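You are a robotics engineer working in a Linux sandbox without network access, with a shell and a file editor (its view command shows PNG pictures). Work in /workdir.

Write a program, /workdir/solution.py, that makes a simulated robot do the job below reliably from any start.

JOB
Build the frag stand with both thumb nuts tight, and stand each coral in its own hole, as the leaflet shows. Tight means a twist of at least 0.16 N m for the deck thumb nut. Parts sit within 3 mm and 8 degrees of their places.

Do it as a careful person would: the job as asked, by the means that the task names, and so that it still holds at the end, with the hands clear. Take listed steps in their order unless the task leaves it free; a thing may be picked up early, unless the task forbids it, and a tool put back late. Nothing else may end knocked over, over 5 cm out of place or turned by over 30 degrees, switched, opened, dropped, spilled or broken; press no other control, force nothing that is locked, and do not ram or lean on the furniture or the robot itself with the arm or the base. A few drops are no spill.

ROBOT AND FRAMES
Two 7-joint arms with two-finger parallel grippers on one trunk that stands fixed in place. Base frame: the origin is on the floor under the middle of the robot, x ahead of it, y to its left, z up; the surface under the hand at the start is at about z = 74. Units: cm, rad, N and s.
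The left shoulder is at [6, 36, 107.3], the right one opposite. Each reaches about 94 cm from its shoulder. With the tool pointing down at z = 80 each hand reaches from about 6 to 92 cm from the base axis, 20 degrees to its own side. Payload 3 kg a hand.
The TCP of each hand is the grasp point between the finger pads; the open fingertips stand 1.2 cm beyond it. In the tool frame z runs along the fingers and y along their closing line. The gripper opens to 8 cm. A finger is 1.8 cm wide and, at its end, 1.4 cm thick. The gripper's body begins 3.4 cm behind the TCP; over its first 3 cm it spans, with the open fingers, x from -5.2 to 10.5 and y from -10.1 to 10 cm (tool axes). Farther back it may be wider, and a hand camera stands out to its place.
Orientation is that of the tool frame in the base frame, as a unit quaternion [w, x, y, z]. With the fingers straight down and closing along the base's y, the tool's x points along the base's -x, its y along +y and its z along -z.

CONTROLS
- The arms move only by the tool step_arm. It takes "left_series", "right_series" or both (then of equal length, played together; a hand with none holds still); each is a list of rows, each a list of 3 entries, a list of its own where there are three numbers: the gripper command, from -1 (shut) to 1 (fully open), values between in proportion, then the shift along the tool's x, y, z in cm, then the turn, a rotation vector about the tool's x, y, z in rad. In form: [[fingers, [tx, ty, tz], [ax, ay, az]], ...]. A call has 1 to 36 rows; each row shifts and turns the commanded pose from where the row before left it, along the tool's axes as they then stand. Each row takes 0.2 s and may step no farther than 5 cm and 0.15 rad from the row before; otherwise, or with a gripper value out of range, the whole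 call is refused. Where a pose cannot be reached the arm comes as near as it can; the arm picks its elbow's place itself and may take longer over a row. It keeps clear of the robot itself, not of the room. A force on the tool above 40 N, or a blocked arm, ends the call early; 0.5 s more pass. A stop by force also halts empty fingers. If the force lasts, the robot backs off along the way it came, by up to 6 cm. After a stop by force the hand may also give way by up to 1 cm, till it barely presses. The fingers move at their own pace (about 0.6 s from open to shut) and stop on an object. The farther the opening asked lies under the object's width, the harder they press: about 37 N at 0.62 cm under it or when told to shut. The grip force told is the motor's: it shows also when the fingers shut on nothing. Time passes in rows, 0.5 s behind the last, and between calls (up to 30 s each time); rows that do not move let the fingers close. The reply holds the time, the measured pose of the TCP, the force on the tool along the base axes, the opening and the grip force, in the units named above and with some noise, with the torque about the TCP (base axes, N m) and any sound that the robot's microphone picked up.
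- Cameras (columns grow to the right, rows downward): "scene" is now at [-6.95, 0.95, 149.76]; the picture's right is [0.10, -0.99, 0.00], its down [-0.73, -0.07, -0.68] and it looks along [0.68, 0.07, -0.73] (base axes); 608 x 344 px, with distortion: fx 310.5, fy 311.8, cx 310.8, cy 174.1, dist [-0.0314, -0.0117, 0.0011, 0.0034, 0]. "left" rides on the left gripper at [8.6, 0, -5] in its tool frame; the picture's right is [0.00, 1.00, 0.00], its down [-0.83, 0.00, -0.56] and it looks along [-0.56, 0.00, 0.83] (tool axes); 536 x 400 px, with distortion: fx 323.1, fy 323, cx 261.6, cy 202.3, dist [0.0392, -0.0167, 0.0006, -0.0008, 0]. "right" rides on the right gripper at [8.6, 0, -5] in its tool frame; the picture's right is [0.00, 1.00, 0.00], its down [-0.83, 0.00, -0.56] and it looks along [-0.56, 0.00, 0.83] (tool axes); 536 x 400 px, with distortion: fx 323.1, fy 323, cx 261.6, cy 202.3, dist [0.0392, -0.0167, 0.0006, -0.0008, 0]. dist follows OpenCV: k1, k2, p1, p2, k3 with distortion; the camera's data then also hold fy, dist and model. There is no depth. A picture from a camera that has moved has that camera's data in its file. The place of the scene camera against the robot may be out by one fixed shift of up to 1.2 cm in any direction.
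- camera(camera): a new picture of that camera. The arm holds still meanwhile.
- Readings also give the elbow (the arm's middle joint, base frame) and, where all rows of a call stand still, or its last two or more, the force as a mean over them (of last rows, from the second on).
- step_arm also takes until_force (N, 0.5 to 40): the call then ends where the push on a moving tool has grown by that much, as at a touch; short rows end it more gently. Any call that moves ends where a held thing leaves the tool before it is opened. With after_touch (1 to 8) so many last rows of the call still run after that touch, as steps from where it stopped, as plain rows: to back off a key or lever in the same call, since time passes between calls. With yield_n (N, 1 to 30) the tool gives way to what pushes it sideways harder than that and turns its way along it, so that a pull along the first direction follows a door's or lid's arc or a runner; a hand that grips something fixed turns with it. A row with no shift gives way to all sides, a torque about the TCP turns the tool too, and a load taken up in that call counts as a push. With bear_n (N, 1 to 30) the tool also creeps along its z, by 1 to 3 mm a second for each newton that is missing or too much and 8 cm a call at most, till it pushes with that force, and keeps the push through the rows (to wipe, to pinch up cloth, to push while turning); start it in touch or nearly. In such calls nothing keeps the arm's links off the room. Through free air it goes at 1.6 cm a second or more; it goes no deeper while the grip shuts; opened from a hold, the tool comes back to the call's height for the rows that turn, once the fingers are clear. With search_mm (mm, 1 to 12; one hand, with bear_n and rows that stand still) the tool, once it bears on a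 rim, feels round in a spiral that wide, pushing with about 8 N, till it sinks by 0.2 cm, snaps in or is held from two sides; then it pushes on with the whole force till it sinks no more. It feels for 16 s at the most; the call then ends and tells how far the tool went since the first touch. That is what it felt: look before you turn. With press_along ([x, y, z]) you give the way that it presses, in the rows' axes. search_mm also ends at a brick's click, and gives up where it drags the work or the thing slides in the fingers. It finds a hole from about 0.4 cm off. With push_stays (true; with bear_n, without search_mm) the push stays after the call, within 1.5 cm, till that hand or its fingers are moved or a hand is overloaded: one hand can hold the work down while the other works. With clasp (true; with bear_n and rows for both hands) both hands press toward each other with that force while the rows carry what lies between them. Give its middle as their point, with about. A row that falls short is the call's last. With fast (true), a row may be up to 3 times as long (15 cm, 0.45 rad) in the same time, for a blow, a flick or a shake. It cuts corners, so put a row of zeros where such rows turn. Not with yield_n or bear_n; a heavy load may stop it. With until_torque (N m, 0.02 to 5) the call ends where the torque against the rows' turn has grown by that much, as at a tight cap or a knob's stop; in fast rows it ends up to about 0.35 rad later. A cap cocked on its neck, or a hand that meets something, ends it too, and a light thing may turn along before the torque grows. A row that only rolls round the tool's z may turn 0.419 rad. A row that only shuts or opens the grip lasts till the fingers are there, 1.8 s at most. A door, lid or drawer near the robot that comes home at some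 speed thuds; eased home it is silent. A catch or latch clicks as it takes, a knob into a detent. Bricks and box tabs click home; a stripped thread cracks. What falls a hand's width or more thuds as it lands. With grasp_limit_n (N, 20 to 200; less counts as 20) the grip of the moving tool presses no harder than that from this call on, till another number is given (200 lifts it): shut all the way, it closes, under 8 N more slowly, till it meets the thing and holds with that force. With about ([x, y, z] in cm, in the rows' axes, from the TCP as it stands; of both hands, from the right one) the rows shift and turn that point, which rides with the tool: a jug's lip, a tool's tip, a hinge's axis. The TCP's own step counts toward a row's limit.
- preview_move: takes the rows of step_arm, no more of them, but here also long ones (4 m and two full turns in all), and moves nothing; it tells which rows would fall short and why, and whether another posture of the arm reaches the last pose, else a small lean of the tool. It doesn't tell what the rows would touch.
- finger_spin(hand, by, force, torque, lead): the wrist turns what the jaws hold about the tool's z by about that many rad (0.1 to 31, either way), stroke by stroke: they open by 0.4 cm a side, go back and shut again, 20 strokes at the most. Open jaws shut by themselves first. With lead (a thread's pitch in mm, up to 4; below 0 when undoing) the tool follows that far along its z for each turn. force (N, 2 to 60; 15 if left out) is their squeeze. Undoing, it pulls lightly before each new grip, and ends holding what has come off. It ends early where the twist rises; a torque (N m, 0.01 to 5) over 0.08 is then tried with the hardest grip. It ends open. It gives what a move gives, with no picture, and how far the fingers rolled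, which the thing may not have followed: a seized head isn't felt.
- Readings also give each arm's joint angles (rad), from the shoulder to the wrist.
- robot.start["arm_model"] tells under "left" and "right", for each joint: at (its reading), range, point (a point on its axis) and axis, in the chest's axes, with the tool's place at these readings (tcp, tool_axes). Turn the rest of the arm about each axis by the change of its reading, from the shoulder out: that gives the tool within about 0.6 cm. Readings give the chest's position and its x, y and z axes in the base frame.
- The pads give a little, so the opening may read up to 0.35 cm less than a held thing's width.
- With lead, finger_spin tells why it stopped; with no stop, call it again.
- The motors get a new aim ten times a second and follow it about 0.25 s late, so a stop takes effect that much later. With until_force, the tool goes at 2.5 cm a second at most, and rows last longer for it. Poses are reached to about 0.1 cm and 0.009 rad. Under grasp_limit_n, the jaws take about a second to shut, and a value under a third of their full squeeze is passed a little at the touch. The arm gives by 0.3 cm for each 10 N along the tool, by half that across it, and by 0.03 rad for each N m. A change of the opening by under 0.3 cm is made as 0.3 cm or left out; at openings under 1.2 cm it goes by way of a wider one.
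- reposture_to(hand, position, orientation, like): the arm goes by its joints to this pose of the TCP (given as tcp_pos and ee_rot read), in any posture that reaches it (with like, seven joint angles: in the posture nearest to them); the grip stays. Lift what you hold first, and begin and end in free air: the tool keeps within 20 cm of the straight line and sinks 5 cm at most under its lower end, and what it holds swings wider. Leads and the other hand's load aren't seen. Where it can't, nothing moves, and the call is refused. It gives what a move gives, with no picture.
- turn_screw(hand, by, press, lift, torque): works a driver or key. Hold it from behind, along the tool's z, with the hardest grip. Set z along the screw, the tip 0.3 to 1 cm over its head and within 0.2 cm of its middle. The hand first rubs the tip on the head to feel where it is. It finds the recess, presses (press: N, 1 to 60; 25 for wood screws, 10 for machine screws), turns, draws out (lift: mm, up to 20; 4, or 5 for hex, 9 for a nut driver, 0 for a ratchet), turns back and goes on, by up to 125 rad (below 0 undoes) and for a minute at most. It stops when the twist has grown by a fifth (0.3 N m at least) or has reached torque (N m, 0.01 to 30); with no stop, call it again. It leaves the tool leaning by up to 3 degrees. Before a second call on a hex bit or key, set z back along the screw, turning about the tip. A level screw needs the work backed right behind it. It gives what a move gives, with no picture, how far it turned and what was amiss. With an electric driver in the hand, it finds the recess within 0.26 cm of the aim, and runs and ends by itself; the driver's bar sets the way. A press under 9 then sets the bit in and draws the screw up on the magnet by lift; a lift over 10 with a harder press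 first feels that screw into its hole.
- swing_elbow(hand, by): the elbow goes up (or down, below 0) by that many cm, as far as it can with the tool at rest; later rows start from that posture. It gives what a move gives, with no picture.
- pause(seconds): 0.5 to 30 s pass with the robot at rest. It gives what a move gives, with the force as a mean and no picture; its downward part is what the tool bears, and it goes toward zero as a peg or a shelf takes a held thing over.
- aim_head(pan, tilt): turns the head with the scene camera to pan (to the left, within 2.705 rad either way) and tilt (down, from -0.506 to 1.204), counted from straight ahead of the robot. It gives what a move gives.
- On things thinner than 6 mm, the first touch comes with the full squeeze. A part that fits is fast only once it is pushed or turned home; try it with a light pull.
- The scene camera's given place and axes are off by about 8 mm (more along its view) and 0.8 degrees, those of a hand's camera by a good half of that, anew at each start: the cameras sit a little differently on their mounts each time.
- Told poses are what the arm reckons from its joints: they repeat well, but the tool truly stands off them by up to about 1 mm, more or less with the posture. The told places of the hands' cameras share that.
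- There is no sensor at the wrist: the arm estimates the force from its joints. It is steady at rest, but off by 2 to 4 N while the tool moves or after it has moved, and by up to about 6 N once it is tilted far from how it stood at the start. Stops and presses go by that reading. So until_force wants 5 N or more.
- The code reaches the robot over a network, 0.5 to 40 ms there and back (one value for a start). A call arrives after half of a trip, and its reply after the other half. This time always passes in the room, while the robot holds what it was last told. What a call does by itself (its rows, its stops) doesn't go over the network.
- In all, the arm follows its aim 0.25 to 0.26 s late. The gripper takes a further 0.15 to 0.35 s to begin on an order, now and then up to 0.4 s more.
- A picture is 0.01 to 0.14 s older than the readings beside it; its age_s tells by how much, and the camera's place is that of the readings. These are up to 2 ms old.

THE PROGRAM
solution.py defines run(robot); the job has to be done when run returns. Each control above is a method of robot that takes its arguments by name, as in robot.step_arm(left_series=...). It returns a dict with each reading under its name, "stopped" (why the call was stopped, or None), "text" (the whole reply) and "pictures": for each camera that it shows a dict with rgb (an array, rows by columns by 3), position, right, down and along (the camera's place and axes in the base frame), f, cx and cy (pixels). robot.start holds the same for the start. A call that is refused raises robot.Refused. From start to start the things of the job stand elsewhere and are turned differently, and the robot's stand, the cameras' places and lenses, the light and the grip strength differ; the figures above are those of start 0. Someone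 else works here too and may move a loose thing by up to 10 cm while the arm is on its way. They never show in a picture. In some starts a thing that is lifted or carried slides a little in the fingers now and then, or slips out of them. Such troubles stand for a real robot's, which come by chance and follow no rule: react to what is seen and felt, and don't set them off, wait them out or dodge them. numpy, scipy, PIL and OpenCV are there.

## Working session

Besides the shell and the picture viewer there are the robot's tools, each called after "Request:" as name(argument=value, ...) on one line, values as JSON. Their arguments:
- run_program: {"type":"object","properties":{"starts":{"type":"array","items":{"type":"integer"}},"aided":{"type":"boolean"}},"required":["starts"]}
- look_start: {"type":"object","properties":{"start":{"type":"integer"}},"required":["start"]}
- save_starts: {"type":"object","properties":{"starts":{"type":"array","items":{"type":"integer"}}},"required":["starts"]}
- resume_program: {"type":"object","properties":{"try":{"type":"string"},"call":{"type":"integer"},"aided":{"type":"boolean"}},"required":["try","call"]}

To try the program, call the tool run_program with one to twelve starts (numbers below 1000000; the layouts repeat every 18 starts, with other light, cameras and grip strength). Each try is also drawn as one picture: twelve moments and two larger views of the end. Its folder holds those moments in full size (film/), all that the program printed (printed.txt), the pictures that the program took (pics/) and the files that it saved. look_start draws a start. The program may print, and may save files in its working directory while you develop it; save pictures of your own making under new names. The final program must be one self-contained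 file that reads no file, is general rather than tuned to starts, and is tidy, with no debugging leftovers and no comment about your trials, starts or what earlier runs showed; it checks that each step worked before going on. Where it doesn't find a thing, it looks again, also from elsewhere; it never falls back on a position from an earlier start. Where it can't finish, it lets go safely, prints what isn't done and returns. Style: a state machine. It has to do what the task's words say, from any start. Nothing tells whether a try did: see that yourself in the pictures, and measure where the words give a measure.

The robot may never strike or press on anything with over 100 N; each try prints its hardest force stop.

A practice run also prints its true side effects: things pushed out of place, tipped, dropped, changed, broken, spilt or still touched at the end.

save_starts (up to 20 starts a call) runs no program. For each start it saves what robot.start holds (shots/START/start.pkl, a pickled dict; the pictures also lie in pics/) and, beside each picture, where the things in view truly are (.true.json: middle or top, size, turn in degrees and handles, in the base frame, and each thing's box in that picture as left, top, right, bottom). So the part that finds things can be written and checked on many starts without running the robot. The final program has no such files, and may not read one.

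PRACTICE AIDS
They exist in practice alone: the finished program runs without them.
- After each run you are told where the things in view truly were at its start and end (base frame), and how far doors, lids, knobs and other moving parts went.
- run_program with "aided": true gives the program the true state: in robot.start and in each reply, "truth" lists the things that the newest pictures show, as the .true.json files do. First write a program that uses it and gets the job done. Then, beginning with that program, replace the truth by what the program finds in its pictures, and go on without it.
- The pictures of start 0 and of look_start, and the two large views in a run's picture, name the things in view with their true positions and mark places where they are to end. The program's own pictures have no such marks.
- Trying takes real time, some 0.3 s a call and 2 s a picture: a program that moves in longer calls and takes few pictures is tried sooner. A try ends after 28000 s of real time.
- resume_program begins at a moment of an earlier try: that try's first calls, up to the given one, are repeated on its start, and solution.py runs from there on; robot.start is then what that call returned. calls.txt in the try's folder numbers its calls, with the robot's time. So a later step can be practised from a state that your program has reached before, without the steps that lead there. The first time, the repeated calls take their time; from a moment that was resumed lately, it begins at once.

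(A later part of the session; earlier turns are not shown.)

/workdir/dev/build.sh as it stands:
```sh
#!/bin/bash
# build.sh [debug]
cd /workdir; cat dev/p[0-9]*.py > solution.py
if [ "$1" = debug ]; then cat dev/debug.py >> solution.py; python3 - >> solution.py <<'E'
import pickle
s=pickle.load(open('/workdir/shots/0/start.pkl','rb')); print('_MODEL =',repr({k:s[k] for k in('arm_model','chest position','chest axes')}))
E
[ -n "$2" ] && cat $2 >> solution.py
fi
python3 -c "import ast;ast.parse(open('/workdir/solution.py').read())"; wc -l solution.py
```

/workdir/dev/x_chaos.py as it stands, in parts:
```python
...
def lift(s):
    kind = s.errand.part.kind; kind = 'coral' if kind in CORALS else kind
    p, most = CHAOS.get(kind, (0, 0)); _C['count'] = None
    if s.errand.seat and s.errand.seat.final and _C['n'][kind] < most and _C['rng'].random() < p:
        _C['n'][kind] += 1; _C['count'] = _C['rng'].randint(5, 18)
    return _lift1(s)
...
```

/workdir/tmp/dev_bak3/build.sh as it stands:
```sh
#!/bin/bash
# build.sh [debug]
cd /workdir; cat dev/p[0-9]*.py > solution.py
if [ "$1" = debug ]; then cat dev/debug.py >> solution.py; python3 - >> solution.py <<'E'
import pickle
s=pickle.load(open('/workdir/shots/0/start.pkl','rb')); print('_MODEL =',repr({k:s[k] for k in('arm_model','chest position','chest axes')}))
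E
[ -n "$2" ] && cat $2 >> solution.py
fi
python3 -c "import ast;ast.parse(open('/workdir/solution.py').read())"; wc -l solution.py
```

```bash
cd /workdir && cat dev/p6_plan.py | tail -n +331
```

```text
@dataclass
class World:
    """The large things, the loose parts' bodies, and the parts that are in place."""
    scenery: Scenery
    loose: dict
    done: set

    def home(self, part):
        level = NUT_START if part.kind == "nut" and part not in self.done else part.level
        return Seat(self.scenery.base, part.u, part.v, level, part.entry, final=True)

    def body(self, part):
        if part in self.done:
            return self.home(part).body(part)
        if part is DECK:
            deck = self.scenery.deck
            return Body(part.kind, part.colour, deck.at(0.0, 0.0, deck.top - THICK), UP)
        return self.loose[part]

    def bodies(self, but=None):
        return [self.body(part) for part in (*self.loose, *self.done) if part is not DECK and part is not but]

    def knows(self, part):
        return part in self.done or part in self.loose or part is DECK and self.scenery.deck is not None

    def waiting(self):
        return [part for part in PARTS if part not in self.done]

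    def single_out(self, views, part):
        """Mask in pictures the other things that have a part's colour or, if it has none, stand before it."""
        for view in views:
            depth = self.body(part).gap(view.place) if part.colour not in HUES else 0.0
            view.mask([body.skin() for body in self.bodies(part)
                       if body.colour == part.colour in HUES or body.gap(view.place) < depth])

    def vantages(self, errand):
        """Further poses from which to look at a part that lies, or that others hide from over it."""
        body, hover, room = errand.body, errand.pick.pose.raised(HOVER), self.room(errand.part)
        if errand.part is DECK or body.plumb and room.screening(hover, body) == 0:
            return []
        side, spins = unit(hover.axes[:, 1] * [1, 1, 0]), turn(UP * np.c_[[0.7, -0.7, 1.4, -1.4]])
        poses = [hover.moved(shift * side + 2 * UP) for shift in (5.0, -5.0)]
        poses += [Pose(body.middle + spin @ (hover.place - body.middle) + 2 * UP, spin @ hover.axes) for spin in spins]
        free = room.reaches(errand.arm, poses) & (room.clearance(poses, errand.pick.opening) > 1.5)
        return sorted(itertools.compress(poses, free), key=lambda pose: room.screening(pose, body))[:2]

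    def room(self, but=None, site=None, extra=()):
        scenery = replace(self.scenery, deck=None, rest=None) if but is DECK else self.scenery
        return Room(scenery, self.bodies(but), site, extra)

    def with_part(self, part, body):
        """This world with a loose part elsewhere, or without it."""
        loose = {other: known for other, known in {**self.loose, part: body}.items() if known}
        return World(self.scenery, loose, self.done)

    def before(self, part):
        """This world as it will be when a part's turn has come."""
        done = self.done | set(PARTS[:PARTS.index(part)])
        scenery = replace(self.scenery, deck=mounted_deck(self.scenery.base)) if DECK in done else self.scenery
        return World(scenery, {other: body for other, body in self.loose.items() if other not in done}, done)

    def way_out(self, body):
        """The level shift that frees a lying body from under the edge of a plate."""
        shift = np.zeros(3)
        for plate, half, _ in self.scenery.slabs() if body.tilt > 0 else ():
            skin, middle = plate.local(body.skin()), plate.local(body.middle)
            under = (abs(skin[:, :2]) < np.add(half, 0.1)).all(axis=1) & (skin[:, 2] < plate.top - 0.6)
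            if under.any() and middle[2] < plate.top:
                k = np.argmax(abs(middle[:2]) - half)
                sign = np.sign(middle[k])
                shift += plate.axes[:, k] * sign * (half[k] + 0.3 - (skin[under, k] * sign).min())
        return shift

    def picks(self, arm, part, grip, body):
        on_plate = body.tilt == 0 and body.foot[2] > TABLE + 0.3 and part is not DECK
        if on_plate and grip.deep:
            return []
        closings = self.scenery.deck.axes[:, 1] * [[1], [-1]] if part is DECK else None
        room = self.room(part, body.foot if on_plate else None)
        return stances(arm, grip, body, room, (SLACK, 0.9, 0.36), closings, self.way_out(body))

    def puts(self, arm, part, grip, seat):
        closings = seat.plate.axes[:, 1] * [[1], [-1]] if part is DECK else None
        body = seat.body(part)
        found = stances(arm, grip, body, self.room(part, body.foot), (0.9, 0.45), closings)
        if part.kind == "nut" and seat.final:
            return [put for put in found if grip.lean == 0 and arm.chain.roll_left(arm.chain.roll_of(put.pose)) > 3.0]
        return found

    def direct(self, arms, part, seat, shunned=()):
        """The best way for one hand to take a part to a seat, or None."""
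        best, body = None, self.body(part)
        for grip, arm in itertools.product(setting_grips(part.kind), arms):
            cost = grip.cost + max(0.0, -arm.chain.side * body.foot[1]) / 40 + 0.2 * arm.parked
            cost += 1.5 * shunned.count((arm.hand, grip.lean))
            if best and cost > best.cost - 0.1:
                continue
            picks = self.picks(arm, part, grip, body)
            for pick, put in itertools.product(picks, picks and self.puts(arm, part, grip, seat)):
                first, second = arm.chain.roll_of(pick.pose), arm.chain.roll_of(put.pose)
                total = cost + pick.cost + put.cost + 0.08 * (abs(first - arm.roll) + abs(second - first))
                if not best or total < best.cost:
                    best = Errand(part, body, arm, grip, pick, seat, total)
        return best

    def offers(self, arms, part, grips, shunned=()):
        """Ways to pick up a lying part with some grips, the best first."""
        body, options = self.body(part), []
        ends = [body, body.placed(body.middle, -body.axis)] if part.kind == "spacer" else [body]
        for grip, arm, end in itertools.product(grips, arms, ends):
            cost = grip.cost + max(0.0, -arm.chain.side * body.foot[1]) / 40 + 1.5 * shunned.count((arm.hand, grip.lean))
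            options += [Errand(part, end, arm, grip, pick, None, cost + pick.cost)
                        for pick in sorted(self.picks(arm, part, grip, end), key=lambda pick: pick.cost)[:1]]
        return sorted(options, key=lambda option: option.cost)

    def by_both_hands(self, arms, part, shunned=()):
        """The best way to pick up a lying part and pass it on the right way up, or None."""
        for errand in self.offers(arms, part, offering_grips(part.kind), shunned)[:8]:
            taker = arms[1 - arms.index(errand.arm)]
            errand.meeting = meeting(errand.arm, taker, part, errand.grip, self.room(part))
            if errand.meeting:
                return errand
        return None

    def ranked(self, part, seats):
        """The free ones of some spare seats, the roomy and handy ones first."""
        others = np.array([body.middle[:2] for body in self.bodies()] + [[0.0, 0.0]])

        def crowding(seat):
            place = seat.body(part).middle
            gap = np.linalg.norm(others - place[:2], axis=1).min()
            handy = np.linalg.norm(place - self.home(part).body(part).foot) + 2 * abs(place[0] - 58)
            aside = abs(self.scenery.base.local(place)[0])
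            return math.inf if gap < 4.5 else handy / 8 - 1.5 * min(gap, 10) - min(aside, 26) / 3

        return sorted((seat for seat in seats if crowding(seat) < math.inf), key=crowding)

    def inland(self, places):
        """How far each of some places lies within the ground that the things on the table stake out."""
        known = np.concatenate(self.scenery.solids() + [body.spine() for body in self.bodies()])
        hull = cv2.convexHull(known[:, :2].astype(np.float32))
        return np.array([cv2.pointPolygonTest(hull, (x, y), True) for x, y, _ in places])

    def table_seats(self, part):
        """Free places on the table, well away from its edges."""
        places = np.array(list(itertools.product(range(44, 80, 3), range(-48, 49, 3), [TABLE + 2.5])))
        places = places[(self.inland(places) > 2) & (self.room(part).distance(places) > 4.5)]
        return self.ranked(part, [Seat(None, x, y, TABLE, TABLE) for x, y, _ in places])

    def spare_seats(self, part):
        """Where a part can stand for a while: a coral in a rack, the deck on its rest."""
        racks, rest = self.scenery.racks, self.scenery.rest
        if part is DECK:
            return [Seat(rest, 0.0, 0.0, rest.top, rest.top)]
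        holes = [Seat(rack, u, v, RACK_TOP - STEM, RACK_TOP) for rack in racks for u, v in RACK_HOLES]
        return self.ranked(part, holes * (part.kind in CORALS)) or self.table_seats(part)

    def open_pose(self, arm, part, grip):
        """A pose from which a hand, leaning as it does, can take its load straight down to the table; or None."""
        room, load = self.room(), grip.boxes(part)
        for seat in self.table_seats(part)[:60]:
            for angle in np.arange(12) * math.tau / 12:
                pose = Pose(np.array([seat.u, seat.v, TABLE]), turn(UP * angle) @ arm.pose.axes)
                lowest = min(pose.carry(box_corners(*box))[:, 2].min() for box in load + finger_boxes(arm.width))
                poses = [pose.raised(TABLE - lowest + z) for z in (1.0, 3.0, 5.0, HOVER)]
                if room.clearance(poses, arm.width + 1.5, load).min() > 1.5 and room.reaches(arm, poses).all():
                    return poses[-1]
        return None

    def good_seats(self, arms, part):
        """Spare seats from which a part can later be put in its place."""
        for seat in self.spare_seats(part)[:10]:
            later = self.with_part(part, seat.body(part)).before(part) if part is not DECK else None
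            errand = later and later.direct(arms, part, later.home(part))
            if part is DECK or errand and errand.cost < AWKWARD:
                yield seat

    def aside(self, arms, part, shunned=()):
        """A way to bring a part to where it stands upright and handy, or a step towards that, or None."""
        tilt = self.body(part).tilt
        errands = (self.direct(arms, part, seat, shunned) for seat in self.good_seats(arms, part))
        errand = next(filter(None, errands), None) if tilt < LYING else self.by_both_hands(arms, part, shunned)
        if tilt == 0 or errand and errand.cost < 2.5:
            return errand
        shifts = self.offers(arms, part, shifting_grips(part.kind), shunned)
        return shifts[0] if shifts and (not errand or shifts[0].cost < errand.cost - 1) else errand

    def nudge(self, arms, part):
        """A way to push a part into the open with the fingertips, or None."""
        body, level = self.body(part), self.scenery.level_at(self.body(part).middle)
        site = np.array([*body.middle[:2], level])
        room, whole = (self.room(but, site if level > TABLE else None) for but in (part, None))
        paths = site + UP * 2.3 + ring(12)[:, None] * np.c_[[1.5, 3.0, 4.5, PUSH]]
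        gaps = np.minimum(room.distance(paths), room.tree.query(paths)[0])
        worth = np.minimum(gaps[:, -1], self.inland(paths[:, -1]) + 3) * (gaps.min(axis=1) > 1.0)
        for k, slack in itertools.product([k for k in np.argsort(-worth) if worth[k] > 1.5], (1.2, 0.5)):
            way, options = ring(12)[k], []
            for yaw, pitch in itertools.product(np.arange(18) * math.tau / 18, (0.0, 0.45, -0.45)):
                tips = np.concatenate([box_corners(*box) for box in finger_boxes(NUDGING)[:2]]) @ pointing_down(yaw, pitch).T
                back = ((site - body.skin()) @ way).max() + (tips @ way).max() + slack
                start = pose_at(*(site - back * way + UP * (0.35 - tips[:, 2].min())), yaw, pitch)
                down = [start.raised(z) for z in (HOVER, 4.0, 2.0, 0.0)]
                along = [start.moved(way * t + UP * z) for t, z in ((2.0, 0), (4.0, 0), (PUSH, 0), (PUSH, 3.0), (PUSH, HOVER))]
                if min(whole.clearance(down, NUDGING).min(), room.clearance(along, NUDGING).min()) > 0.35:
                    options += [Errand(part, body, arm, None, Stance(start, NUDGING, 0.0), None,
                                       abs(pitch) - arm.chain.side * site[1] / 40, push=along[2])
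                                for arm in arms if room.reaches(arm, down + along).all()]
            if options:
                return min(options, key=lambda option: option.cost)
        return None

    def in_the_way(self, arms, part):
        """A loose part that keeps the hands from another or from its place, or None."""
        world, places = self, [self.body(part).middle, self.home(part).body(part).middle]
        for other in sorted(self.loose.keys() - {part}, key=lambda other: self.loose[other].gap(places))[:6]:
            world = world.with_part(other, None)
            if world.direct(arms, part, world.home(part)) or part is not DECK and world.aside(arms, part):
                return other
        return None

    def next_errand(self, arms, shunned, settled):
        """First set up what lies or will be hard to get at; then take the next part to its place.

        `settled` holds the parts that have been weighed up for that since they last moved.
        """
        waiting = self.waiting()
        for part in sorted((part for part in waiting if part in self.loose), key=lambda part: self.loose[part].tilt == 0):
            if part not in settled:
                later = self.before(part)
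                errand = self.loose[part].tilt == 0 and later.direct(arms, part, later.home(part))
                effort = errand.pick.cost + errand.grip.cost if errand else math.inf
                other = effort > 2.0 and self.aside(arms, part, shunned[part])
                if other and other.cost < effort - 1:
                    return other
                settled.add(part)
        part = waiting[0]
        errand = self.direct(arms, part, self.home(part), shunned[part])
        if not errand or len(shunned[part]) % 3 == 2:
            errand = part is not DECK and self.aside(arms, part, shunned[part]) or errand
        if errand:
            return errand
        other = self.in_the_way(arms, part)
        errand = other and (self.aside(arms, other, shunned[other]) or self.nudge(arms, other))
        return errand or part is not DECK and self.nudge(arms, part)
```

```bash
cd /workdir && cat dev/p5_arm.py; cat dev/debug.py; cat tmp/lg.sh tmp/sub.py
```

```text
# ---------------------------------------------------------------- the arms

MOST_ROWS = 36


class Trouble(Exception):
    """A step did not go as it should."""


@dataclass
class Pose:
    """Place and axes of a tool."""
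    place: np.ndarray
    axes: np.ndarray

    def moved(self, shift):
        return Pose(self.place + shift, self.axes)

    def raised(self, height):
        return self.moved(UP * height)

    def backed(self, distance):
        return self.moved(-distance * self.axes[:, 2])

    def carry(self, local):
        """Base-frame places of points in the tool frame."""
        return local @ self.axes.T + self.place

    def local(self, points):
        return (points - self.place) @ self.axes

    def lean_and_yaw(self):
        """The axes as a lean (a level rotation vector) after a yaw with the fingers down."""
        along = self.axes[:, 2]
        lean = unit(np.cross(-UP, along)) * math.acos(np.clip(-along[2], -1, 1))
        side = turn(-lean) @ self.axes[:, 1]
        return lean, math.atan2(-side[0], side[1])


def pose_at(x, y, z, yaw=0.0, pitch=0.0):
    return Pose(np.array([x, y, z], float), pointing_down(yaw, pitch))


class Chain:
    """An arm's kinematics."""

    def __init__(self, start, hand):
        model, chest = start["arm_model"][hand], np.array(start["chest axes"], float)
        self.side = 1 if hand == "left" else -1
        self.at = np.array(model["at"])
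        self.low, self.high = np.array(model["range"]).T
        self.points = np.array(model["point"]) @ chest + start["chest position"]
        self.axes = np.array(model["axis"]) @ chest
        self.tcp = np.array(model["tcp"]) @ chest + start["chest position"]
        self.tool = Rotation.from_matrix((np.array(model["tool_axes"]) @ chest).T).as_matrix()

    def bearing(self, place):
        return math.atan2(place[1] - self.points[0, 1], place[0] - self.points[0, 0])

    def yaw_of(self, pose, roll=None):
        """A pose's yaw, counted round the way on which the last joint is nearest to `roll`."""
        roll = (self.low[6] + self.high[6]) / 2 if roll is None else roll
        near = self.bearing(pose.place) + self.side * roll
        return near + wrap(pose.lean_and_yaw()[1] - near)

    def roll_of(self, pose):
        """About the last joint's angle at a pose."""
        return self.side * (self.yaw_of(pose) - self.bearing(pose.place))

    def roll_left(self, roll):
        """How far the last joint can still turn a nut down."""
        return roll - self.low[6] if self.side > 0 else self.high[6] - roll

    def forward(self, angles):
        count = len(angles)
        spin, shift = np.tile(np.eye(3), (count, 1, 1)), np.zeros((count, 3))
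        points, axes = np.empty((count, 7, 3)), np.empty((count, 7, 3))
        for i in range(7):
            points[:, i], axes[:, i] = spin @ self.points[i] + shift, spin @ self.axes[i]
            spin = spin @ turn((angles[:, i] - self.at[i])[:, None] * self.axes[i])
            shift = points[:, i] - spin @ self.points[i]
        return spin @ self.tcp + shift, spin @ self.tool, points, axes

    def solve(self, poses):
        """For each pose: whether it is well in reach, and the places of the wrist and the elbow."""
        places, goals = np.array([p.place for p in poses]), np.array([p.axes for p in poses])
        angles = np.array([[-self.side * self.bearing(p.place), 0.5, 0.0, 1.7, 0.0, 1.0, self.roll_of(p)]
                           for p in poses])
        low, high = self.low + [0.12, 0.12, 0.12, 0.58, 0.12, 0.12, 0.3], self.high - [*[0.12] * 6, 0.3]
        for _ in range(16):
            tcp, tool, points, axes = self.forward(angles)
            error = np.c_[(places - tcp) / 30, turn_vector(goals @ tool.transpose(0, 2, 1))]
            jacobian = np.concatenate([np.cross(axes, tcp[:, None] - points) / 30, axes], axis=2)
            gram = jacobian.transpose(0, 2, 1) @ jacobian + 1e-3 * np.eye(6)
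            step = (jacobian @ np.linalg.solve(gram, error[..., None]))[..., 0]
            angles = np.clip(angles + np.clip(step, -0.4, 0.4), low, high)
        return np.linalg.norm(error, axis=1) < 0.004, points[:, 5], points[:, 3]

    def legs(self, stops, roll, step, angle):
        """The poses along each leg of a way, turning as the last joint allows; it begins at `roll`."""
        legs, yaw0 = [], self.yaw_of(stops[0], roll)
        for start, end in zip(stops, stops[1:]):
            lean0, lean1, yaw1 = start.lean_and_yaw()[0], end.lean_and_yaw()[0], self.yaw_of(end)
            if abs(wrap(yaw1 - yaw0)) + abs(self.bearing(end.place) - self.bearing(start.place)) < 0.25:
                yaw1 = yaw0 + wrap(yaw1 - yaw0)
            count = max(1, math.ceil(np.linalg.norm(end.place - start.place) / step),
                        math.ceil((np.linalg.norm(lean1 - lean0) + abs(yaw1 - yaw0)) / angle))
            legs.append([Pose(start.place + t * (end.place - start.place),
                              turn(lean0 + t * (lean1 - lean0)) @ pointing_down(yaw0 + t * (yaw1 - yaw0)))
                         for t in np.arange(1, count + 1) / count])
            yaw0 = yaw1
        return legs


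class Arm:
    """One arm: its readings, the pose that it was told, and its moves."""

    def __init__(self, robot, hand):
        self.robot, self.hand = robot, hand
        self.chain = Chain(robot.start, hand)
        self.mount = np.zeros(6)
        self.gain = np.full(3, 1 / 255, np.float32)
        self.read(robot.start)
        self.aim, self.opening = self.pose, self.width
        self.parked = False

    def read(self, reply):
        w, x, y, z = reply[self.hand + "_ee_rot"]
        self.pose = Pose(np.array(reply[self.hand + "_tcp_pos"], float), Rotation.from_quat([x, y, z, w]).as_matrix())
        self.width = reply[self.hand + "_width"]
        self.twist = reply[self.hand + "_ft_torque"][2]
        self.joints = reply[self.hand + "_joint angles"]
        self.roll = self.joints[6]
        self.stopped = reply["stopped"] or ""

    def settle(self, reply, exact=True):
        """Take a move's reply, and keep track of the pose that the arm now aims at."""
        self.read(reply)
        slip = turn_vector(self.pose.axes @ self.aim.axes.T)
        drift = self.pose.place - self.aim.place
        if self.stopped or not exact or np.linalg.norm(drift) > 0.3 or np.linalg.norm(slip) > 0.03:
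            self.aim = self.pose
        else:
            self.aim = Pose(self.aim.place + 0.25 * drift, turn(0.25 * slip) @ self.aim.axes)

    def series(self, poses):
        """The rows that lead from the aim through poses, under their name."""
        fingers = float(np.clip(self.opening / 4 - 1, -1, 1))
        return {self.hand + "_series": [[fingers, a.local(b.place).tolist(), turn_vector(a.axes.T @ b.axes).tolist()]
                                        for a, b in zip([self.aim, *poses], poses)]}

    def route(self, waypoints, step=4.5):
        """One pose for each row of a move through waypoints, with a rest at each corner."""
        legs = self.chain.legs([self.aim, *waypoints], self.roll, step, 0.145)
        return [pose for leg in legs for pose in leg + leg[-1:]][:-1]

    def play(self, poses, exact=True, **options):
        reply = self.robot.step_arm(**self.series(poses), **options)
        self.aim = poses[-1]
        self.settle(reply, exact)

    def can_follow(self, waypoints):
        """Whether the arm, in its present posture, would get through waypoints."""
        poses = self.route(waypoints)
        poses = poses[::-math.ceil(len(poses) / MOST_ROWS)][::-1]
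        return "every row is in reach" in self.robot.preview_move(**self.series(poses))["text"]

    def untwist(self):
        """In free air, bring the upper arm back to its plain posture."""
        if abs(self.joints[2]) > 0.3:
            x, y, z, w = Rotation.from_matrix(self.aim.axes).as_quat().tolist()
            plain = [-self.chain.side * self.chain.bearing(self.aim.place), -0.6, 0.0, 2.7, 0.0, 1.0, self.chain.roll_of(self.aim)]
            self.settle(self.robot.reposture_to(hand=self.hand, position=self.aim.place.tolist(),
                                                orientation=[w, x, y, z], like=plain), exact=False)

    def move(self, *waypoints, step=4.5, opening=None):
        """Go through waypoints in free air."""
        self.opening = self.opening if opening is None else opening
        poses = self.route(waypoints, step)
        for first in range(0, len(poses), MOST_ROWS):
            batch = poses[first:first + MOST_ROWS]
            self.play(batch)
            if self.stopped or np.linalg.norm(self.pose.place - batch[-1].place) > 0.8:
                raise Trouble(f"the {self.hand} arm did not get there: {self.stopped or 'out of reach'}")

    def trim(self, pose, within=0.08):
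        """Work off what a move has left of its sideways error."""
        for _ in range(3):
            miss, slip = pose.place - self.pose.place, turn_vector(pose.axes @ self.pose.axes.T)
            if np.linalg.norm(miss[:2]) < within and abs(miss[2]) < 2 * within and np.linalg.norm(slip) < within / 8:
                return
            self.play([Pose(self.aim.place + 0.8 * miss, turn(0.7 * slip) @ self.aim.axes)])

    def feel(self, pose, force, step):
        """Go slowly towards a pose until the tool meets a force; tells whether it got there."""
        poses = self.route([pose], step)
        for first in range(0, len(poses), MOST_ROWS):
            self.play(poses[first:first + MOST_ROWS], until_force=force)
            if self.stopped:
                return False
        return True

    def lower(self, depth, expected):
        """Go down by up to a depth until the tool bears; an unexpected stop has to come twice."""
        bottom = self.aim.raised(-depth)
        for _ in range(4):
            before = self.pose.place[2]
            if self.feel(bottom, 5.0, 0.22) or expected() or before - self.pose.place[2] < 0.15:
                return

    def rise(self, height):
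        """Go straight up, gently at first."""
        top = self.aim.raised(height)
        if not self.feel(self.aim.raised(2.5), 12.0, 0.5):
            raise Trouble(f"the {self.hand} hand did not come up freely: {self.stopped}")
        self.move(top, step=2.5)

    def screw(self, angle, lead):
        """Roll round the tool's z, following a lead per rad; tells whether the roll was free."""
        count = math.ceil(abs(angle) / 0.41)
        poses = [Pose(self.aim.carry(UP * lead * a), self.aim.axes @ turn(UP * a)) for a in np.linspace(0, angle, count + 1)[1:]]
        if poses:
            self.play(poses, **({"until_torque": 0.25} if lead else {}))
        return not self.stopped

    def bear(self, force, **options):
        """Press straight down."""
        self.play([self.aim] * 4, exact=False, bear_n=force, press_along=(-self.pose.axes[2]).tolist(), **options)

    def grip(self, opening):
        self.opening = opening
        self.play([self.aim])

    def look(self, solids):
        """A picture from this hand; `solids` are the things known to hide the table."""
        picture = self.robot.camera(camera=self.hand)["pictures"][self.hand]
        view = View(picture, self.hand, self.mount, self.pose.place, self.pose.axes, self.width)
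        if not self.mount.any():
            view.correct(margin=18)
        view.balance(solids, self.gain)
        self.gain = view.gain
        return view


def move_together(arms, waypoints):
    """Move both arms at once, each through its own waypoints."""
    routes = [arm.route(way) for arm, way in zip(arms, waypoints)]
    length = max(map(len, routes))
    routes = [route + route[-1:] * (length - len(route)) for route in routes]
    for first in range(0, length, MOST_ROWS):
        batches = [route[first:first + MOST_ROWS] for route in routes]
        reply = arms[0].robot.step_arm(**arms[0].series(batches[0]), **arms[1].series(batches[1]))
        for arm, batch in zip(arms, batches):
            arm.aim = batch[-1]
            arm.settle(reply)
        if reply["stopped"]:
            raise Trouble(f"the arms were stopped: {reply['stopped']}")




# ---------------------------------------------------------------- DEV LOGGING (not part of the solution)
import pickle as _pk, time as _time, copy as _copy, sys as _sys, traceback as _tb
np.set_printoptions(precision=2, suppress=True, linewidth=200)
_log = open('log.txt', 'w'); _dump = open('views.pkl', 'wb'); _D = dict(t=0.0, truth=None, job=None, state='', calls=0, pics=0)
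def _L(*a):
    _log.write('%6.1f c%d ' % (_D['t'], _D['calls']) + ' '.join(str(x) for x in a).replace('np.float64', '') + '\n'); _log.flush()
class _Proxy:
    def __init__(s, r):
        s._r = r; s.Refused = r.Refused; s.start = dict(r.start)
        if 'arm_model' not in s.start:
            rep = r.pause(seconds=.5); s.start.update(rep); s.start.update(_MODEL)
    def __getattr__(s, name):
        f = getattr(s._r, name)
        def call(**kw):
            _D['calls'] += 1
            rep = f(**kw); _D['t'] = rep.get('time_s', _D['t'])
            if name == 'preview_move':
                _D['calls'] -= 0
                if 'every row is in reach' not in rep['text']: _L('   PREVIEW', rep['text'][:300].replace('\n', ' '))
                return rep
            if name == 'camera':
                _D['truth'] = rep.get('truth'); return rep
            if name == 'finger_spin' and 'fingers rolled' not in rep:
                _L('   KEYS', list(rep)); rep['fingers rolled'] = float(rep['text'].split('fingers rolled:')[1].split()[0])
            hs = [h for h in HANDS if h + '_series' in kw or kw.get('hand') == h]
            extra = [l for l in rep['text'].split('\n') if l and not l.startswith(('left', 'right', 'chest', 'head', 'time', 'stopped', 'truth'))]
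            opts = {k: v for k, v in kw.items() if not k.endswith('series') and k not in ('press_along', 'hand')}
            st = (rep['stopped'] or '').replace("the force on the tool changed by as much as was asked; the commanded pose now lies on the row's line, as far along as the tool got", 'TOUCH')
            _L('   .', name[:4], *[f"{h[0]} n{len(kw.get(h + '_series', []))} p{rep[h + '_tcp_pos']} f{rep[h + '_force']} tz{rep[h + '_ft_torque'][2]} w{rep[h + '_width']} q7 {rep[h + '_joint angles'][6]} q3 {rep[h + '_joint angles'][2]:.1f}" for h in hs], opts or '', st[:150], str(extra)[:200] if extra else '')
            e = _D['job'] and _D['job'].errand
            if _D['truth'] and e and _D['state'] == 'tighten' and name == 'finger_spin':
                _D['calls'] += 1; _D['truth'] = s._r.camera(camera=e.arm.hand).get('truth'); t = _true('deck thumb nut', e.arm.pose.place); b = _true('frag stand base')
                _L('   nut', t and (t['centre'], t['yaw'], t['tilt']), 'base', b and (b['centre'], b['yaw']), rep.get('fingers rolled'), st[:40])
            return rep
        return call
def _name(p): return {'spacer': 'deck spacer', 'nut': 'deck thumb nut', 'deck': 'upper deck'}.get(p.kind, f'{p.colour} {p.kind} coral')
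def _true(name, near=None):
    T = [t for t in (_D['truth'] or []) if t['name'] == name]
    return min(T, key=lambda t: 0 if near is None else np.linalg.norm(near - t['centre'])) if T else None
def _cmp(body, part):
    t = _true(_name(part), body.middle)
    return f"err {body.middle - t['centre']} tilt {math.degrees(body.tilt):.0f}/{t['tilt']} yaw {t['yaw']}" if t else 'no truth'
_look0 = Arm.look
def _look(s, solids):
    v = _look0(s, solids); j = _D['job']; e = j.errand
    rec = dict(state=_D['state'], call=_D['calls'], t=_D['t'], hand=v.hand, tcp=v.tcp, tool=v.tool, width=v.opening, mount=v.mount.copy(), gain=v.gain, truth=_D['truth'],
               png=cv2.imencode('.png', v.raw)[1], cam=dict(position=v.told_place, right=v.told_axes[:, 0], down=v.told_axes[:, 1], along=v.told_axes[:, 2], f=v.lens[0, 0], fy=v.lens[1, 1], cx=v.lens[0, 2], cy=v.lens[1, 2], dist=v.dist),
               held=j.held, part=e and PARTS.index(e.part), arm=e and e.arm.hand, grip=e and (e.grip.foot, e.grip.axis, e.grip.width), body=e and (e.body.foot, e.body.axis), world=_plain(j.world),
               arms=[(a.pose.place, a.pose.axes, a.width) for a in j.arms])
    _pk.dump(rec, _dump); _dump.flush(); _L('   pic', _D['pics'], v.hand); _D['pics'] += 1
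    return v
Arm.look = _look
def _plain(w):
    if not w: return None
    P = lambda p: p and (p.x, p.y, p.yaw, p.top); sc = w.scenery
    return dict(base=P(sc.base), deck=P(sc.deck), racks=[P(r) for r in sc.racks], leaflet=P(sc.leaflet), rest=P(sc.rest), loose={PARTS.index(p): (b.foot, b.axis) for p, b in w.loose.items()}, done=[PARTS.index(p) for p in w.done])
_track0 = track_plate
def track_plate(*a):
    r = _track0(*a); _D['share'] = round(float(r[1]), 2); return r
_held0 = sight_held
def sight_held(*a):
    r = _held0(*a); _D['hshare'] = round(float(r[1]), 2); return r
_again0 = find_again
def find_again(*a, **k):
    r = _again0(*a, **k); _D['score'] = round(float(r[1]), 2); return r
_refine0 = refine
def refine(*a, **k):
    r = _refine0(*a, **k); _D['score'] = round(float(r[1]), 2); return r
def _wrap(name, after=None, state=True):
    f = getattr(Job, name)
    def g(s, *a, **k):
        _D['job'] = s; c0 = _time.process_time()
        if state: _D['state'] = name; _L('==', name, s.errand.part if s.errand else '')
        try: r = f(s, *a, **k)
        except Exception as x:
            if state: _L('!! TROUBLE', name, x, 'score', _D.get('score'), 'share', _D.get('share'), 'hshare', _D.get('hshare'))
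            if not isinstance(x, (Trouble, s.robot.Refused)): _L(_tb.format_exc())
            raise
        if after: after(s, r, *a)
        if state and _time.process_time() - c0 > 4: _L('   cpu %.0f' % (_time.process_time() - c0))
        return r
    g.__name__ = name; setattr(Job, name, g)
def _a_choose(s, r):
    e = s.errand
    if e and e.push: _L('   plan NUDGE', e.part, e.arm.hand, e.pick.pose.place, e.push.place)
    elif e: _L('   plan', e.part, e.arm.hand, 'lean', e.grip.lean, 'cost %.1f' % e.cost, 'open', e.pick.opening, 'at', e.body.foot, 'tilt %.0f' % math.degrees(e.body.tilt), 'MEET' if e.meeting else 'SHIFT' if not e.seat else 'home' if e.seat.final else ('RACK' if e.seat.plate else 'TABLE', e.seat.body(e.part).foot))
def _a_survey(s, r):
    if s.world: _L('   world', s.world.scenery, 'done', len(s.world.done), 'mounts', [a.mount * [1, 1, 1, 100, 100, 100] for a in s.arms], '\n', [(str(p)[:12], b.foot, round(b.tilt, 1)) for p, b in s.world.loose.items()])
def _a_sight(s, r): _L('   sight', 'ok' if r else 'SHIFTED', 'score', _D.get('score'), _cmp(s.errand.body, s.errand.part) if s.errand.part is not DECK else '')
def _a_follow(s, r, plate, *a):
    t = _true('frag stand base' if plate is s.world.scenery.base else 'upper deck' if plate is s.world.scenery.deck else 'coral holder', plate.at(0, 0))
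    _L('   follow', np.array([plate.x, plate.y, math.degrees(plate.yaw)]), 'share', _D.get('share'), t and (np.array([plate.x, plate.y]) - t['centre'][:2], t['yaw']))
_load0 = Job.sight_load
def _load(s, views):
    e = s.errand; g = e.grip; P = e.arm.pose; r = _load0(s, views); b = e.grip.body(e.part, P); t = _true(_name(e.part), b.middle)
    _L('   load share', _D['hshare'], 'moved', e.grip.foot - g.foot, (e.grip.axis - g.axis)[:2], *(('toolerr', (b.middle - t['centre']) @ P.axes, 'tilt %.0f/%s' % (math.degrees(b.tilt), t['tilt'])) if t else ()))
    return r
Job.sight_load = _load
def _a_down(s, r): _L('   height %.2f' % s.height(), '->', r.__name__)
def _a_letgo(s, r):
    e = s.errand; _L('   placed', 'score', _D.get('score'), _cmp(e.seat.body(e.part), e.part) if e.seat and e.part is not DECK else '')
def _a_carry(s, r): _L('   put cost %.1f' % s.errand.put.cost, 'open', s.errand.put.opening)
for _n in ('nudge', 'approach', 'take', 'lift', 'pass_on', 'stow', 'line_up', 'back_off', 'run_down', 'tighten', 'recover', 'shed', 'finish'): _wrap(_n)
_wrap('choose', _a_choose); _wrap('survey', _a_survey); _wrap('set_down', _a_down); _wrap('start_nut', _a_down); _wrap('let_go', _a_letgo); _wrap('carry', _a_carry)
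_wrap('bears_twist', lambda s, r: _L('   bears', r, 'turns %.2f' % (s.turned[s.errand.part] / math.tau)), False); _wrap('sight_part', _a_sight, False); _wrap('follow', _a_follow, False)
def run(robot):
    Job(_Proxy(robot)).run()
#!/bin/bash
# lg.sh run [width]: the short log
grep -v '   \. \| pic \|== \|follow\|^ \[\|world\|cpu\|put cost' /workdir/runs/$1/log.txt | cut -c1-${2:-150}
def sub(f,a,b,n=1):
    f='/workdir/dev/'+f
    s=open(f).read(); assert s.count(a)==n,(f,a,s.count(a)); open(f,'w').write(s.replace(a,b))
```

```bash
cd /workdir && cp -r dev tmp/dev_bak5 && sed -i "s/_C\['rng'\].randint(5, 18)/_C['rng'].randint(*CHAOS_ROWS)/" dev/x_chaos.py && cat dev/x_chaos.py > tmp/x1.py; echo "CHAOS = dict(coral=(0.5,5)); CHAOS_END = 99; CHAOS_ROWS = (4, 8)" >> tmp/x1.py; dev/build.sh debug tmp/x1.py; python3 tmp/names.py | head -30
```

```text
2624 solution.py
unused local u in holes
unused local v in holes
unused local section in solids
unused local point in level_at
unused local side in body_marks
unused local up in body_marks
unused local out in body_marks
unused local along in body_outline
unused local head in locate
unused local radius in locate
unused local colour in colour_spots
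unused local leaflet in colour_spots
unused local maps in colour_spots
unused local scenery in darkness_at
unused local share in scan
unused local fingers in series
unused local first in move_together
unused local pitch in edge_points
unused local loops in hand_points
unused local limit in way
unused local z in way
unused local height in shifting_grips
unused local width in shifting_grips
unused local shifts in shifting_grips
unused local way_out in stances
unused local shifts in stances
unused local but in bodies
unused local depth in single_out
unused local side in vantages
unused local cost in offers
```

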